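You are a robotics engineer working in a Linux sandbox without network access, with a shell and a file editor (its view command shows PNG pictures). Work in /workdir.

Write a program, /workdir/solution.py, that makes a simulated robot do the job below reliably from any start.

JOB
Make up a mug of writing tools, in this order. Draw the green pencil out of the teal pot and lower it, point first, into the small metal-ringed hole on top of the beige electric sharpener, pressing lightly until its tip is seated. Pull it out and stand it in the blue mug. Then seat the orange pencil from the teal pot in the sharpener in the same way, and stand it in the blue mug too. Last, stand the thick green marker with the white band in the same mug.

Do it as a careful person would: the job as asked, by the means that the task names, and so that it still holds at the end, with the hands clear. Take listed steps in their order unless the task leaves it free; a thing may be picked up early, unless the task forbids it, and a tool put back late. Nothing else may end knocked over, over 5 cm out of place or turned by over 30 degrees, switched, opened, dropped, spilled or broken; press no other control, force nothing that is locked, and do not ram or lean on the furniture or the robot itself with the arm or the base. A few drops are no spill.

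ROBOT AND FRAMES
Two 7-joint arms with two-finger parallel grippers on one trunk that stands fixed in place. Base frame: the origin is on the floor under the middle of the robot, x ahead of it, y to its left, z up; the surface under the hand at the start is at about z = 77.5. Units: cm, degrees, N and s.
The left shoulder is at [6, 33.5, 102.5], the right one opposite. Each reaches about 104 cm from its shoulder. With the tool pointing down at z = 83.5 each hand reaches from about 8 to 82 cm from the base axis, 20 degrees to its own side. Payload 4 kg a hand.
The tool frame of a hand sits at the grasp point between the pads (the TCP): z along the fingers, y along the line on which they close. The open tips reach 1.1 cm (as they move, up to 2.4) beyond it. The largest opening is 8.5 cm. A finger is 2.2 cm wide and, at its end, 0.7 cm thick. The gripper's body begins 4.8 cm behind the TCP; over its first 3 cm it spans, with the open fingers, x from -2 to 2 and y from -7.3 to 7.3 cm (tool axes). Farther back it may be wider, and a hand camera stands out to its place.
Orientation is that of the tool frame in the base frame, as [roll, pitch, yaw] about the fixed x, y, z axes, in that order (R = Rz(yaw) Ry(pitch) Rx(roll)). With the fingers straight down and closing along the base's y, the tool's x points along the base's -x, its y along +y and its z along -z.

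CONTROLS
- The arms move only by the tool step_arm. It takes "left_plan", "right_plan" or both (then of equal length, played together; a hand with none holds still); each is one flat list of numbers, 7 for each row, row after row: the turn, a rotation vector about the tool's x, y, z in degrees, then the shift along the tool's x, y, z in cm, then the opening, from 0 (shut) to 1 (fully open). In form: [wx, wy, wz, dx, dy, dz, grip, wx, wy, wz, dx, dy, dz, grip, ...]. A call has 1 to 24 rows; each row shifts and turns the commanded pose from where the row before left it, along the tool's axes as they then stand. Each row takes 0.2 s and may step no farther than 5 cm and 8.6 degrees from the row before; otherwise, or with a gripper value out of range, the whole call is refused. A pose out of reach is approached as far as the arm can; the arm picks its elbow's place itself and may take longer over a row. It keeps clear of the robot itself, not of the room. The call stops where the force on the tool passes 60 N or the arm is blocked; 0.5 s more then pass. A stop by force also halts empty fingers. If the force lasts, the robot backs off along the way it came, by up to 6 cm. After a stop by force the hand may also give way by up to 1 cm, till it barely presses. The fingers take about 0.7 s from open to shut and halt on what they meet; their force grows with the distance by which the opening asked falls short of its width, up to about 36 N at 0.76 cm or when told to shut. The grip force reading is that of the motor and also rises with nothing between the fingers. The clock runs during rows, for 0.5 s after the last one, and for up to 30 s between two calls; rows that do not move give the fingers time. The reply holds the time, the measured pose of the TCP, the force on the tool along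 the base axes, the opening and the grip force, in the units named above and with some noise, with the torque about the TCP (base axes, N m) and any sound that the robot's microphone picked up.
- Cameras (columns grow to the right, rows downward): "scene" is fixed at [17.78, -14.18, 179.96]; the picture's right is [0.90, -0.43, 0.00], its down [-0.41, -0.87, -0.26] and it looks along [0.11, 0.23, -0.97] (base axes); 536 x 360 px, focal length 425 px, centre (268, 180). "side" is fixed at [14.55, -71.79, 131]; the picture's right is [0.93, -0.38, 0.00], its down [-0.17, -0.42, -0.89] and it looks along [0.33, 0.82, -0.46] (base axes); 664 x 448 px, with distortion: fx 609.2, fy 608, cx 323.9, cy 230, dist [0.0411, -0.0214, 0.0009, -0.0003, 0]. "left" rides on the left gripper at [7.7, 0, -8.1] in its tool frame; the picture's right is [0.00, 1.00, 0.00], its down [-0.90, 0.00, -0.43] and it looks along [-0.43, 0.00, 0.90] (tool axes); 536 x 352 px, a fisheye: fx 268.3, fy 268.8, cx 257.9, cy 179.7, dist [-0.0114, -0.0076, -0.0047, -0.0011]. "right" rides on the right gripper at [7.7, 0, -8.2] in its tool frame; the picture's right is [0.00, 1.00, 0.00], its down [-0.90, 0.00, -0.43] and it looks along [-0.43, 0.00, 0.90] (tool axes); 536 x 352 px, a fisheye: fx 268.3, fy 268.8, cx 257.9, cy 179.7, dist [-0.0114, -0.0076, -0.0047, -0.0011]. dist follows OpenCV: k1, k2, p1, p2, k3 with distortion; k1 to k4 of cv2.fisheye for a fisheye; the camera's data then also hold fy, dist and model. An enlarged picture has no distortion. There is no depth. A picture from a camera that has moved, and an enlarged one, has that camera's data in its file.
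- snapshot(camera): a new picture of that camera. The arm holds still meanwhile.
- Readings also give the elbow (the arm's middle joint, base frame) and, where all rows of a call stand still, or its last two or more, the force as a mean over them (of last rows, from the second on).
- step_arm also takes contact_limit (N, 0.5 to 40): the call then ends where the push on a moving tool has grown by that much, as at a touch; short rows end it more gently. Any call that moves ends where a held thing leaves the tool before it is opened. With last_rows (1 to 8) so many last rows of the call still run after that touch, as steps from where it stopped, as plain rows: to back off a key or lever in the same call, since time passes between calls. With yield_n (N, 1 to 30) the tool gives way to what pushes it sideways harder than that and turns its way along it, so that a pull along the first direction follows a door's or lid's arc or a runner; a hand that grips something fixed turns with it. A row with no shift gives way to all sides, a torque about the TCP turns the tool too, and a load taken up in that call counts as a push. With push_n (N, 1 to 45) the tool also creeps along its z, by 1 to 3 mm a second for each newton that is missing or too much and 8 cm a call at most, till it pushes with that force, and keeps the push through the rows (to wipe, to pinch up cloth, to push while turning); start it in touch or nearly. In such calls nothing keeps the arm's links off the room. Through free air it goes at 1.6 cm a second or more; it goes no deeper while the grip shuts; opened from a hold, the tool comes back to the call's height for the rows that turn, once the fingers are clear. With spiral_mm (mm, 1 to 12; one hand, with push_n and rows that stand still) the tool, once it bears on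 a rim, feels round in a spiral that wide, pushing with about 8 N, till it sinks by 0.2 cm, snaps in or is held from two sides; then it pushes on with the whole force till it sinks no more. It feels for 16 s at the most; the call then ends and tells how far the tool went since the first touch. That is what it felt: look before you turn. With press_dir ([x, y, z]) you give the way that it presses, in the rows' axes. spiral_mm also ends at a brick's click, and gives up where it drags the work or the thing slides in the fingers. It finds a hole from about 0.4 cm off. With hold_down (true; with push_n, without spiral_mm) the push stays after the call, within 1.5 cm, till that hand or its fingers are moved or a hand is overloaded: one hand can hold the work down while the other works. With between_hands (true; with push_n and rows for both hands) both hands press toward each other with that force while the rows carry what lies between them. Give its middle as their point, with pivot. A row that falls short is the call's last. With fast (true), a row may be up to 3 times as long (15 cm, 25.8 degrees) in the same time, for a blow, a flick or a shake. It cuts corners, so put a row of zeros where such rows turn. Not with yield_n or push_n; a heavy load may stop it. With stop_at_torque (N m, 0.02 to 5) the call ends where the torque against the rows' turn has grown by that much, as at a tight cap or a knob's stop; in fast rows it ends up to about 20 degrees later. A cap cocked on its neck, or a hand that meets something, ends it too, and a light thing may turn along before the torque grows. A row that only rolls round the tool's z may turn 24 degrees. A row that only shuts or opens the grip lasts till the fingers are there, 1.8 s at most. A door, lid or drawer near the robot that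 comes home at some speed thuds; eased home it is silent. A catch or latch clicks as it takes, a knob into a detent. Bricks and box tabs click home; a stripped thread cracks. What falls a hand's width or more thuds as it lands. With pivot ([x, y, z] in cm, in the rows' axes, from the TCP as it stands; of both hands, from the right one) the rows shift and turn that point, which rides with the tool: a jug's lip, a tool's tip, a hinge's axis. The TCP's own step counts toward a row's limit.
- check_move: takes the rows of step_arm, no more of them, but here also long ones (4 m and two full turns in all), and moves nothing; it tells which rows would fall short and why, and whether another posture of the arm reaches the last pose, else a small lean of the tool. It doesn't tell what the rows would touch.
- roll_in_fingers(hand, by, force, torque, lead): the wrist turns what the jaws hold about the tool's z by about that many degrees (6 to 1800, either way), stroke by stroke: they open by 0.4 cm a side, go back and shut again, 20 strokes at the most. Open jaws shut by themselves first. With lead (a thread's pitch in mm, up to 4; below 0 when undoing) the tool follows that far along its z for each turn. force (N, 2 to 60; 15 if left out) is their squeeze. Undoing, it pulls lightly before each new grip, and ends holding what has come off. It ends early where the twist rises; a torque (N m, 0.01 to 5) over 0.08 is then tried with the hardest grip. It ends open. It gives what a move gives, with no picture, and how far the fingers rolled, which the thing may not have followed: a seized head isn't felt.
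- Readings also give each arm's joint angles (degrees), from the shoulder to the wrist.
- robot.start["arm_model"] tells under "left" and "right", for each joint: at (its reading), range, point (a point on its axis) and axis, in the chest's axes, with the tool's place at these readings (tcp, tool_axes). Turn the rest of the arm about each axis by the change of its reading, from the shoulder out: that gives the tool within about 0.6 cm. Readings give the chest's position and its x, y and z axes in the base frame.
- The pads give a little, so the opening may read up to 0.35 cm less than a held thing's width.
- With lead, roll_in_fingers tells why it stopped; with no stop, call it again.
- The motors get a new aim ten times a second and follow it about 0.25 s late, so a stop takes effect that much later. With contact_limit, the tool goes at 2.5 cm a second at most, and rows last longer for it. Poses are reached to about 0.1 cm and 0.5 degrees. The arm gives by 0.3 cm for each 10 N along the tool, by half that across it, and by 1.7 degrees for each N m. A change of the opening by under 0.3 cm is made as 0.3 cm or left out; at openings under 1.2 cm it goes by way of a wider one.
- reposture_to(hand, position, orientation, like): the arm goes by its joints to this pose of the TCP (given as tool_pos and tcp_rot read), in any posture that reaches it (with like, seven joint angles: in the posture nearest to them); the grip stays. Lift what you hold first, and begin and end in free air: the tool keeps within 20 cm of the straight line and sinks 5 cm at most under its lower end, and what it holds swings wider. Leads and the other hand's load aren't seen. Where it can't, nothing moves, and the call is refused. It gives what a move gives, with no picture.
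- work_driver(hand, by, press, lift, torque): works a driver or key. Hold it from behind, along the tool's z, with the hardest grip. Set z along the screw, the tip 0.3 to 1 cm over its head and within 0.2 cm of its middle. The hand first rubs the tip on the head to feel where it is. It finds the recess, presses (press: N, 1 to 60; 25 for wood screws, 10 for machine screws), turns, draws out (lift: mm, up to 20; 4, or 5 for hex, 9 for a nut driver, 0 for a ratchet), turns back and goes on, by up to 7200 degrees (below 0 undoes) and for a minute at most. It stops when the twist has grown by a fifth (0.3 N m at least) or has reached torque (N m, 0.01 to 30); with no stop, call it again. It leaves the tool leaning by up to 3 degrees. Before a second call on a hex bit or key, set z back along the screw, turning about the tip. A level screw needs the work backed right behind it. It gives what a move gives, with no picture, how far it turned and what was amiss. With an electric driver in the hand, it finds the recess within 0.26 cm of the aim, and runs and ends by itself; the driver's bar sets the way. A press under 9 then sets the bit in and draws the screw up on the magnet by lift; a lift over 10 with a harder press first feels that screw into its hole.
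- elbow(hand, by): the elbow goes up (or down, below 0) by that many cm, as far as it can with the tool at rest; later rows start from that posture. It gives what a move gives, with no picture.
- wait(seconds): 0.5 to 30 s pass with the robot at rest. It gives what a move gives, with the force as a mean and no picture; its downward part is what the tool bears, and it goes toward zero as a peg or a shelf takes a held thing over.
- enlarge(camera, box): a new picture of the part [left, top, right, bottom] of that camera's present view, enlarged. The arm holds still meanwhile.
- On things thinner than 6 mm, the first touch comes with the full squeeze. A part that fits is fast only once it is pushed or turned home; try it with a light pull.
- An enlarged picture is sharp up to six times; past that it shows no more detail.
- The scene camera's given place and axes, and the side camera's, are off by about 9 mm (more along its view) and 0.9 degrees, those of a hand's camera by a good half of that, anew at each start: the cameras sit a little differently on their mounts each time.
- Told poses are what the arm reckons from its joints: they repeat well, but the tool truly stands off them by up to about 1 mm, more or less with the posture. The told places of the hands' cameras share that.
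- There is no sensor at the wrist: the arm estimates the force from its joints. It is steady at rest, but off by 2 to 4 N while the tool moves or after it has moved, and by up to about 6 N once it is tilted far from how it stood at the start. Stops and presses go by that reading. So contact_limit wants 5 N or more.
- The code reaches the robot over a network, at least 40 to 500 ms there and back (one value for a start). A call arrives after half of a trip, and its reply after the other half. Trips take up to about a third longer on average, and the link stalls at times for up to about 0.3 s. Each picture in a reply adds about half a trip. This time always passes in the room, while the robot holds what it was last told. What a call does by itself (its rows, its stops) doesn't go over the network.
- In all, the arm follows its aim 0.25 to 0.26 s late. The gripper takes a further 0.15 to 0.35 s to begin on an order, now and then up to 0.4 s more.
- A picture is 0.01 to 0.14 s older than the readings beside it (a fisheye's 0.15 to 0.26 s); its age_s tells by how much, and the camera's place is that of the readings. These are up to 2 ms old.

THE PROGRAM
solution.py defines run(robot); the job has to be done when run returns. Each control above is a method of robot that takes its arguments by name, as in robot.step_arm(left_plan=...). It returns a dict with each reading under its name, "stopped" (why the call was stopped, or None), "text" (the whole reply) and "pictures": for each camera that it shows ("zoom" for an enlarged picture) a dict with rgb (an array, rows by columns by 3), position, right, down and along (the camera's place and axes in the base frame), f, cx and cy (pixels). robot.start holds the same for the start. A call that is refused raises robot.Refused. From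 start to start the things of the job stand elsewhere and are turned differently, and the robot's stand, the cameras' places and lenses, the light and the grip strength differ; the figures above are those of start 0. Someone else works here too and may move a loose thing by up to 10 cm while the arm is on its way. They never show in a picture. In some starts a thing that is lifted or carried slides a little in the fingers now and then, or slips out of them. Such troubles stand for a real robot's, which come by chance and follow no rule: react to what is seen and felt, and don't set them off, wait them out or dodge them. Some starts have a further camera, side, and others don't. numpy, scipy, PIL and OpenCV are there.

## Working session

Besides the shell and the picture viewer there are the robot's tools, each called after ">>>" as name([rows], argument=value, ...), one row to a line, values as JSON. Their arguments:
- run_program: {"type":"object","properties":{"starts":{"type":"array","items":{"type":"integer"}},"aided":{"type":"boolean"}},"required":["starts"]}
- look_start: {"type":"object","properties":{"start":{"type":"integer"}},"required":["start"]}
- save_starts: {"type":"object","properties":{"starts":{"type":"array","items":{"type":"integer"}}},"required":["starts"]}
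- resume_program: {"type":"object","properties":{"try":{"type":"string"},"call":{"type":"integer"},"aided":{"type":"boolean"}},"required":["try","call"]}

Start 0 reads:
clock: 0.0
left_tool_pos: [43.29, 15.68, 111.79]
left_tcp_rot: [-180.0, 0.0, 180.0]
left_wrist_force: [0.0, 0.0, 0.0]
left_ft_torque: [0.0, 0.0, 0.0]
left_width: 8.52
left_finger_force: 0.1
left_joint angles: [0.7, 16.2, -33.5, 77.1, 8.9, 89.3, 146.7]
left_elbow: [17.4, 33.49, 143.0]
right_tool_pos: [42.74, -16.99, 113.73]
right_tcp_rot: [179.9, 0.2, 179.9]
right_wrist_force: [0.0, 0.0, 0.0]
right_ft_torque: [0.0, 0.0, 0.0]
right_width: 8.52
right_finger_force: 0.1
right_joint angles: [-1.4, 14.5, -34.0, 75.5, 8.1, 92.2, 148.6]
right_elbow: [16.21, -33.91, 143.31]
chest position: [0.02, -0.02, 102.47]
chest axes: [[1.0, -0.0004, 0.0], [0.0004, 1.0, 0.0], [0.0, 0.0, 1.0]]
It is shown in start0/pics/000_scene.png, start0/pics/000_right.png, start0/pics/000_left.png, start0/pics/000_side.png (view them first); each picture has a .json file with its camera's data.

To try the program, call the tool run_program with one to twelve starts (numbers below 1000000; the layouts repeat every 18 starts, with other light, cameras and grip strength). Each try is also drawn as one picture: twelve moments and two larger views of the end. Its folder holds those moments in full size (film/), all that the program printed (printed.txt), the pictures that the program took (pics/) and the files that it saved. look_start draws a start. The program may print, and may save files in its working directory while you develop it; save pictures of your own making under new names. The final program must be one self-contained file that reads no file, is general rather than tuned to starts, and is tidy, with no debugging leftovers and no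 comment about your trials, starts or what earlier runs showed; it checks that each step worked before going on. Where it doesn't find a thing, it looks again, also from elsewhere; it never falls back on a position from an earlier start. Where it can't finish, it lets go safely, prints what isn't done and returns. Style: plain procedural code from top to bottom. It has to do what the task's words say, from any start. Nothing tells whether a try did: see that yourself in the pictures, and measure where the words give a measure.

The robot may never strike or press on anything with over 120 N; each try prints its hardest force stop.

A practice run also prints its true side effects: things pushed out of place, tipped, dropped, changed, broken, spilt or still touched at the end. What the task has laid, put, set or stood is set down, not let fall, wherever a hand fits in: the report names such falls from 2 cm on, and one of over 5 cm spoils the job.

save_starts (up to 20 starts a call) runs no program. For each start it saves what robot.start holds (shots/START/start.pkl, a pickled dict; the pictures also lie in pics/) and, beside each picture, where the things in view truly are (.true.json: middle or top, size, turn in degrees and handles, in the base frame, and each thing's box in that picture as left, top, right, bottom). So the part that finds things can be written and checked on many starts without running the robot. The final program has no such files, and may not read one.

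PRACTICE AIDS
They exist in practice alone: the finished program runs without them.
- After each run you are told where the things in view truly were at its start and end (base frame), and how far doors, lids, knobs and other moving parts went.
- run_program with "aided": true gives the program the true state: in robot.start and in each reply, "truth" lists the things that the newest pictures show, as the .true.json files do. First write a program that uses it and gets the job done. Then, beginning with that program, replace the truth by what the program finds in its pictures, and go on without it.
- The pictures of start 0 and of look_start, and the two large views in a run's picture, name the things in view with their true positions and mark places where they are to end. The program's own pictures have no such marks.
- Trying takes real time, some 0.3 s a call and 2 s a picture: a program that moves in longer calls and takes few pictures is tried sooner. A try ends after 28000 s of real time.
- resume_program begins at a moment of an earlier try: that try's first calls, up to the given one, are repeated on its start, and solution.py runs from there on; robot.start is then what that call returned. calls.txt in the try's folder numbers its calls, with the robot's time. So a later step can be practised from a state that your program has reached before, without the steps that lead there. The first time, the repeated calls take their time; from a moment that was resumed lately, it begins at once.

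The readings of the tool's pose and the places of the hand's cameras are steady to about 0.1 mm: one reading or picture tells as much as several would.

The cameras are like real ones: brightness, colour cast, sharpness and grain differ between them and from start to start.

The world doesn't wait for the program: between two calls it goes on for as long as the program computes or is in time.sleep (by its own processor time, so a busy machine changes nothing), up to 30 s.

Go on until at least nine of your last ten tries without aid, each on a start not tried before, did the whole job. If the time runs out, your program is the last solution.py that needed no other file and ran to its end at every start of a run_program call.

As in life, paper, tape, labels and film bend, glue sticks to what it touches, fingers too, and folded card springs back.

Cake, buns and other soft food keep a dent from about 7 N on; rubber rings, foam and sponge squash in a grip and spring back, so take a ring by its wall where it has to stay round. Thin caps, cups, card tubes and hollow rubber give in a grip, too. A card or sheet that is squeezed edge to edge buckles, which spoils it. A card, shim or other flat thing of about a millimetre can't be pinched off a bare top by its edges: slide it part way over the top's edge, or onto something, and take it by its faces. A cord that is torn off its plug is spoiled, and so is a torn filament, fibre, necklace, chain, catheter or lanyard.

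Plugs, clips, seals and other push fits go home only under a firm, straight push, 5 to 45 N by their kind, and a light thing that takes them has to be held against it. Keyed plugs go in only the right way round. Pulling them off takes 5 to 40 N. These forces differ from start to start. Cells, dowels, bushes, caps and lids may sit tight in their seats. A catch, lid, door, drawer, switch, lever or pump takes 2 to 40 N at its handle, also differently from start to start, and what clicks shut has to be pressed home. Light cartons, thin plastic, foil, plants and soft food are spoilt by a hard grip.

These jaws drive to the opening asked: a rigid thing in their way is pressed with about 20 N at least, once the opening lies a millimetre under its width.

```bash
cd /workdir; ls -laR . | head -50; cat start0/pics/*.json; nproc; python3 -c "import cv2,numpy,scipy;print(cv2.__version__,numpy.__version__,scipy.__version__)"
```

```text
.:
total 16
drwxr-xr-x  4 agent agent 4096 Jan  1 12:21 .
drwxr-xr-x 22 root  root  4096 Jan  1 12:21 ..
drwxr-xr-x  2 agent agent 4096 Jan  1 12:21 pics
drwxr-xr-x  3 agent agent 4096 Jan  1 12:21 start0

./pics:
total 8
drwxr-xr-x 2 agent agent 4096 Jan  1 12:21 .
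drwxr-xr-x 4 agent agent 4096 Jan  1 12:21 ..

./start0:
total 12
drwxr-xr-x 3 agent agent 4096 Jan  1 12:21 .
drwxr-xr-x 4 agent agent 4096 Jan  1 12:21 ..
drwxr-xr-x 2 agent agent 4096 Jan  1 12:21 pics

./start0/pics:
total 1320
drwxr-xr-x 2 agent agent   4096 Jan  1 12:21 .
drwxr-xr-x 3 agent agent   4096 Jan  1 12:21 ..
-rw-r--r-- 1 agent agent    270 Jan  1  1970 000_left.json
-rw-r--r-- 1 agent agent 298214 Jan  1  1970 000_left.png
-rw-r--r-- 1 agent agent    273 Jan  1  1970 000_right.json
-rw-r--r-- 1 agent agent 262103 Jan  1  1970 000_right.png
-rw-r--r-- 1 agent agent    196 Jan  1  1970 000_scene.json
-rw-r--r-- 1 agent agent 343171 Jan  1  1970 000_scene.png
-rw-r--r-- 1 agent agent    272 Jan  1  1970 000_side.json
-rw-r--r-- 1 agent agent 420359 Jan  1  1970 000_side.png
{"position": [35.5, 15.61, 119.93], "right": [-0.0008, 1.0, -0.0004], "down": [0.9026, 0.0008, 0.4305], "along": [0.4305, -0.0, -0.9026], "f": 268.3, "cx": 257.9, "cy": 179.7, "fy": 268.8, "dist": [-0.0114, -0.0076, -0.0047, -0.0011], "model": "fisheye", "age_s": 0.182}{"position": [35.02, -16.95, 121.82], "right": [0.0006, 1.0, 0.0006], "down": [0.9016, -0.0008, 0.4326], "along": [0.4326, 0.0003, -0.9016], "f": 268.3, "cx": 257.9, "cy": 179.7, "fy": 268.8, "dist": [-0.0114, -0.0076, -0.0047, -0.0011], "model": "fisheye", "age_s": 0.195}{"position": [17.78, -14.18, 179.96], "right": [0.904, -0.4275, 0.0], "down": [-0.4133, -0.8741, -0.2553], "along": [0.1091, 0.2308, -0.9669], "f": 424.9, "cx": 268.0, "cy": 180.0, "age_s": 0.084}{"position": [14.55, -71.79, 131.0], "right": [0.9265, -0.3764, 0.0], "down": [-0.1716, -0.4225, -0.89], "along": [0.3349, 0.8245, -0.456], "f": 609.2, "cx": 323.9, "cy": 230.0, "fy": 608.0, "dist": [0.0411, -0.0214, 0.0009, -0.0003, 0], "model": "radial", "age_s":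 0.085}2
4.12.0 2.3.5 1.16.1
```

View /workdir/start0/pics/000_scene.png

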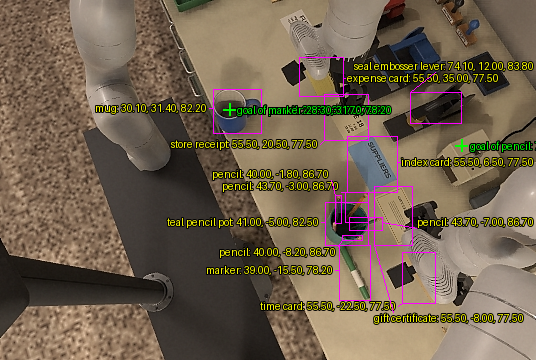

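View /workdir/start0/pics/000_right.png

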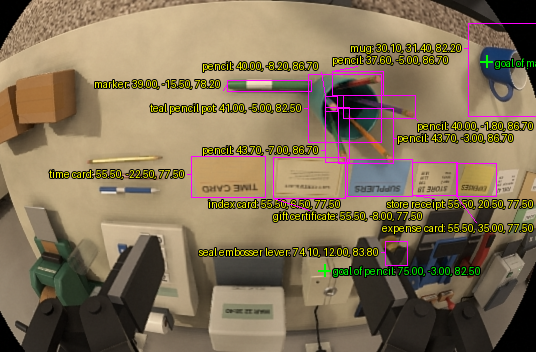

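View /workdir/start0/pics/000_left.png

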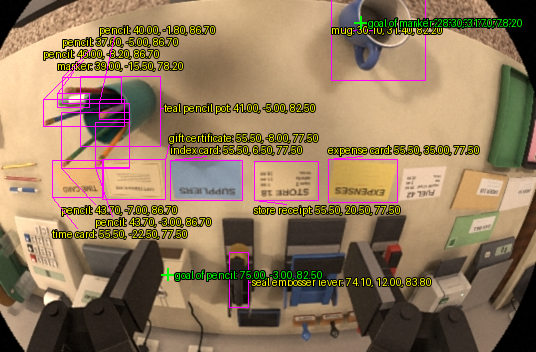

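View /workdir/start0/pics/000_side.png

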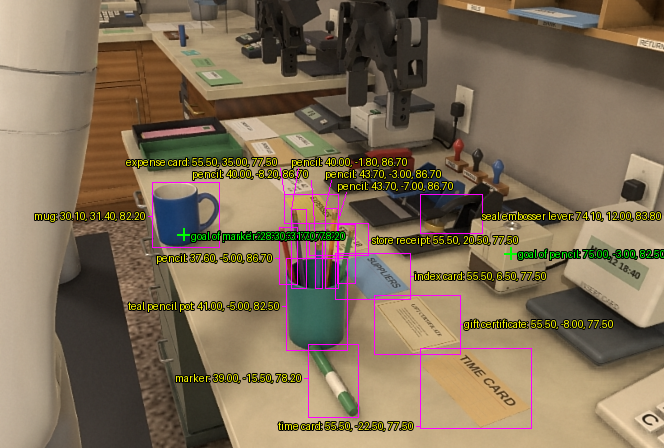

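>>> save_starts(starts=[0,1,2,3,4,5,6,7,8,9,10,11,12,13,14,15,16,17])

```text
shots/0: start.pkl, pics/000_scene.true.json, pics/000_right.true.json, pics/000_left.true.json, pics/000_side.true.json
shots/1: start.pkl, pics/000_scene.true.json, pics/000_right.true.json, pics/000_left.true.json, pics/000_side.true.json
shots/2: start.pkl, pics/000_scene.true.json, pics/000_right.true.json, pics/000_left.true.json, pics/000_side.true.json
shots/3: start.pkl, pics/000_scene.true.json, pics/000_right.true.json, pics/000_left.true.json, pics/000_side.true.json
shots/4: start.pkl, pics/000_scene.true.json, pics/000_right.true.json, pics/000_left.true.json, pics/000_side.true.json
shots/5: start.pkl, pics/000_scene.true.json, pics/000_right.true.json, pics/000_left.true.json, pics/000_side.true.json
shots/6: start.pkl, pics/000_scene.true.json, pics/000_right.true.json, pics/000_left.true.json, pics/000_side.true.json
shots/7: start.pkl, pics/000_scene.true.json, pics/000_right.true.json, pics/000_left.true.json, pics/000_side.true.json
shots/8: start.pkl, pics/000_scene.true.json, pics/000_right.true.json, pics/000_left.true.json, pics/000_side.true.json
shots/9: start.pkl, pics/000_scene.true.json, pics/000_right.true.json, pics/000_left.true.json, pics/000_side.true.json
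shots/10: start.pkl, pics/000_scene.true.json, pics/000_right.true.json, pics/000_left.true.json, pics/000_side.true.json
shots/11: start.pkl, pics/000_scene.true.json, pics/000_right.true.json, pics/000_left.true.json, pics/000_side.true.json
shots/12: start.pkl, pics/000_scene.true.json, pics/000_right.true.json, pics/000_left.true.json, pics/000_side.true.json
shots/13: start.pkl, pics/000_scene.true.json, pics/000_right.true.json, pics/000_left.true.json, pics/000_side.true.json
shots/14: start.pkl, pics/000_scene.true.json, pics/000_right.true.json, pics/000_left.true.json, pics/000_side.true.json
shots/15: start.pkl, pics/000_scene.true.json, pics/000_right.true.json, pics/000_left.true.json, pics/000_side.true.json
shots/16: start.pkl, pics/000_scene.true.json, pics/000_right.true.json, pics/000_left.true.json, pics/000_side.true.json
shots/17: start.pkl, pics/000_scene.true.json, pics/000_right.true.json, pics/000_left.true.json, pics/000_side.true.json
```

```bash
cd /workdir; ls shots/0/pics shots/1/pics; cat shots/0/pics/000_right.true.json; echo; python3 -c "
import pickle
d=pickle.load(open('shots/0/start.pkl','rb'))
for k,v in d.items():
    if k=='pictures':
        for c,p in v.items(): print(c,{a:(b if a!='rgb' else b.shape) for a,b in p.items()})
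    else: print(k,':',v)
"
```

```text
shots/0/pics:
000_left.json
000_left.png
000_left.true.json
000_right.json
000_right.png
000_right.true.json
000_scene.json
000_scene.png
000_scene.true.json
000_side.json
000_side.png
000_side.true.json

shots/1/pics:
000_left.json
000_left.png
000_left.true.json
000_right.json
000_right.png
000_right.true.json
000_scene.json
000_scene.png
000_scene.true.json
000_side.json
000_side.png
000_side.true.json
{"time_s": 0.0, "things": [{"name": "pencil", "centre": [43.7, -7.0, 86.7], "size": [0.8, 0.7, 17.6], "yaw": -36.0, "tilt": 10, "foot_top_z": [78.0, 95.5], "box": [325, 107, 349, 162]}, {"name": "pencil sharpener hole", "top": [75.0, -3.0, 82.5], "size": [1.1, 1.1], "yaw": -90.0}, {"name": "mug blue", "top": [28.3, 31.7, 78.2], "size": [5.1, 5.1], "yaw": -10.0}, {"name": "pencil", "centre": [43.7, -3.0, 86.7], "size": [0.8, 0.7, 17.6], "yaw": 36.0, "tilt": 10, "foot_top_z": [78.0, 95.5], "box": [338, 108, 393, 163]}, {"name": "marker", "centre": [39.0, -15.5, 78.2], "size": [1.6, 1.4, 13.0], "yaw": 180.0, "tilt": 90, "foot_top_z": [77.2, 79.2], "box": [227, 80, 311, 91]}, {"name": "pencil", "centre": [40.0, -8.2, 86.7], "size": [0.8, 0.7, 17.6], "yaw": -108.0, "tilt": 10, "foot_top_z": [78.0, 95.5], "box": [325, 96, 337, 111]}, {"name": "pencil", "centre": [37.6, -5.0, 86.7], "size": [0.8, 0.7, 17.6], "yaw": 180.0, "tilt": 10, "foot_top_z": [78.0, 95.5], "box": [332, 71, 383, 95]}, {"name": "pencil", "centre": [40.0, -1.8, 86.7], "size": [0.8, 0.7, 17.6], "yaw": 108.0, "tilt": 10, "foot_top_z": [78.0, 95.5], "box": [343, 95, 415, 118]}, {"name": "teal pencil pot", "centre": [41.0, -5.0, 82.5], "size": [8.4, 8.0, 10.0], "yaw": 180.0, "tilt": 0, "foot_top_z": [77.5, 87.5], "box": [308, 74, 381, 142]}, {"name": "store receipt", "centre":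 [55.5, 20.5, 77.5], "size": [11.0, 7.0, 0.1], "yaw": -88.0, "tilt": 0, "foot_top_z": [77.5, 77.6], "box": [412, 162, 457, 195]}, {"name": "mug", "centre": [30.1, 31.4, 82.2], "size": [11.6, 7.8, 9.5], "yaw": -10.0, "tilt": 0, "foot_top_z": [77.5, 87.0], "handles": [[35.3, 30.4, 83.0]], "box": [468, 23, 537, 116]}, {"name": "index card", "centre": [55.5, 6.5, 77.5], "size": [12.7, 7.6, 0.1], "yaw": -90.0, "tilt": 0, "foot_top_z": [77.5, 77.6], "box": [347, 159, 412, 196]}, {"name": "time card", "centre": [55.5, -22.5, 77.5], "size": [12.7, 7.6, 0.1], "yaw": -87.0, "tilt": 0, "foot_top_z": [77.5, 77.6], "box": [191, 156, 265, 197]}, {"name": "gift certificate", "centre": [55.5, -8.0, 77.5], "size": [12.7, 7.6, 0.1], "yaw": -92.0, "tilt": 0, "foot_top_z": [77.5, 77.6], "box": [273, 157, 345, 198]}, {"name": "expense card", "centre": [55.5, 35.0, 77.5], "size": [12.7, 7.6, 0.1], "yaw": -93.0, "tilt": 0, "foot_top_z": [77.5, 77.6], "box": [456, 163, 496, 196]}, {"name": "seal embosser lever", "centre": [74.1, 12.0, 83.8], "handles": [[69.7, 12.0, 84.3]], "moves": "turns", "axis": [0.0, -1.0, 0.0], "pivot": [81.3, 12.0, 82.5], "now": -0.0, "shut_open": [0.0, 11.0], "box": [385, 241, 407, 265]}]}
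stopped : None
text : clock: 0.0
left_tool_pos: [43.29, 15.68, 111.79]
left_tcp_rot: [-180.0, 0.0, 180.0]
left_wrist_force: [0.0, 0.0, 0.0]
left_ft_torque: [0.0, 0.0, 0.0]
left_width: 8.52
left_finger_force: 0.1
left_joint angles: [0.7, 16.2, -33.5, 77.1, 8.9, 89.3, 146.7]
left_elbow: [17.4, 33.49, 143.0]
right_tool_pos: [42.74, -16.99, 113.73]
right_tcp_rot: [179.9, 0.2, 179.9]
right_wrist_force: [0.0, 0.0, 0.0]
right_ft_torque: [0.0, 0.0, 0.0]
right_width: 8.52
right_finger_force: 0.1
right_joint angles: [-1.4, 14.5, -34.0, 75.5, 8.1, 92.2, 148.6]
right_elbow: [16.21, -33.91, 143.31]
chest position: [0.02, -0.02, 102.47]
chest axes: [[1.0, -0.0004, 0.0], [0.0004, 1.0, 0.0], [0.0, 0.0, 1.0]]
clock : 0.0
left_tool_pos : [43.29, 15.68, 111.79]
left_tcp_rot : [-180.0, 0.0, 180.0]
left_wrist_force : [0.0, 0.0, 0.0]
left_ft_torque : [0.0, 0.0, 0.0]
left_width : 8.52
left_finger_force : 0.1
left_joint angles : [0.7, 16.2, -33.5, 77.1, 8.9, 89.3, 146.7]
left_elbow : [17.4, 33.49, 143.0]
right_tool_pos : [42.74, -16.99, 113.73]
right_tcp_rot : [179.9, 0.2, 179.9]
right_wrist_force : [0.0, 0.0, 0.0]
right_ft_torque : [0.0, 0.0, 0.0]
right_width : 8.52
right_finger_force : 0.1
right_joint angles : [-1.4, 14.5, -34.0, 75.5, 8.1, 92.2, 148.6]
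right_elbow : [16.21, -33.91, 143.31]
chest position : [0.02, -0.02, 102.47]
chest axes : [[1.0, -0.0004, 0.0], [0.0004, 1.0, 0.0], [0.0, 0.0, 1.0]]
scene {'position': array([ 17.78, -14.18, 179.96]), 'right': array([ 0.904 , -0.4275,  0.    ]), 'down': array([-0.4133, -0.8741, -0.2553]), 'along': array([ 0.1091,  0.2308, -0.9669]), 'f': 424.9, 'cx': 268.0, 'cy': 180.0, 'age_s': 0.084, 'rgb': (360, 536, 3)}
right {'position': array([ 35.02, -16.95, 121.82]), 'right': array([6.e-04, 1.e+00, 6.e-04]), 'down': array([ 9.016e-01, -8.000e-04,  4.326e-01]), 'along': array([ 4.326e-01,  3.000e-04, -9.016e-01]), 'f': 268.3, 'cx': 257.9, 'cy': 179.7, 'fy': 268.8, 'dist': array([-0.0114, -0.0076, -0.0047, -0.0011]), 'model': 'fisheye', 'age_s': 0.195, 'rgb': (352, 536, 3)}
left {'position': array([ 35.5 ,  15.61, 119.93]), 'right': array([-8.e-04,  1.e+00, -4.e-04]), 'down': array([9.026e-01, 8.000e-04, 4.305e-01]), 'along': array([ 0.4305, -0.    , -0.9026]), 'f': 268.3, 'cx': 257.9, 'cy': 179.7, 'fy': 268.8, 'dist': array([-0.0114, -0.0076, -0.0047, -0.0011]), 'model': 'fisheye', 'age_s': 0.182, 'rgb': (352, 536, 3)}
side {'position': array([ 14.55, -71.79, 131.  ]), 'right': array([ 0.9265, -0.3764,  0.    ]), 'down': array([-0.1716, -0.4225, -0.89  ]), 'along': array([ 0.3349,  0.8245, -0.456 ]), 'f': 609.2, 'cx': 323.9, 'cy': 230.0, 'fy': 608.0, 'dist': array([ 0.0411, -0.0214,  0.0009, -0.0003,  0.    ]), 'model': 'radial', 'age_s': 0.085, 'rgb': (448, 664, 3)}
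arm_model : {'left': {'at': [0.74, 16.15, -33.51, 77.11, 8.86, 89.31, 146.65], 'range': [[-175.0, 175.0], [-126.0, 126.0], [-175.0, 175.0], [2.0, 145.0], [-175.0, 175.0], [-117.0, 117.0], [-175.0, 175.0]], 'point': [[6.0, 33.0, -12.84], [6.01, 33.54, 0.0], [11.87, 34.1, 20.21], [17.38, 33.5, 40.51], [34.45, 21.52, 40.36], [43.29, 15.69, 40.24], [43.29, 15.68, 23.49]], 'axis': [[0.0, 0.0, -1.0], [0.0129, 0.9999, 0.0], [0.2782, -0.0036, 0.9605], [0.5411, 0.8268, -0.1536], [0.8357, -0.5491, -0.0119], [0.5491, 0.8357, 0.0004], [0.0003, 0.0002, -1.0]], 'slides': [False, False, False, False, False, False, False], 'tcp': [43.29, 15.69, 9.29], 'tool_axes': [[-1.0, -0.0007, -0.0003], [-0.0007, 1.0, 0.0002], [0.0003, 0.0002, -1.0]]}, 'right': {'at': [-1.44, 14.52, -33.97, 75.51, 8.09, 92.18, 148.62], 'range': [[-175.0, 175.0], [-126.0, 126.0], [-175.0, 175.0], [2.0, 145.0], [-175.0, 175.0], [-117.0, 117.0], [-175.0, 175.0]], 'point': [[6.0, -33.0, -12.84], [5.99, -33.54, 0.0], [11.24, -34.31, 20.37], [16.18, -33.9, 40.82], [33.64, -22.53, 41.77], [42.67, -17.01, 42.2], [42.7, -16.98, 25.45]], 'axis': [[0.0, 0.0, 1.0], [0.0252, 0.9997, 0.0], [-0.2506, 0.0063, -0.9681], [-0.5199, 0.8427, 0.1401], [-0.8534, -0.5197, -0.041], [-0.5201, 0.8541, -0.0006], [-0.0027, -0.001, 1.0]], 'slides': [False, False, False, False, False, False, False], 'tcp': [42.74, -16.97, 11.25], 'tool_axes': [[-1.0, 0.0008, -0.0027], [0.0008, 1.0, 0.001], [0.0027, 0.001, -1.0]]}}
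```

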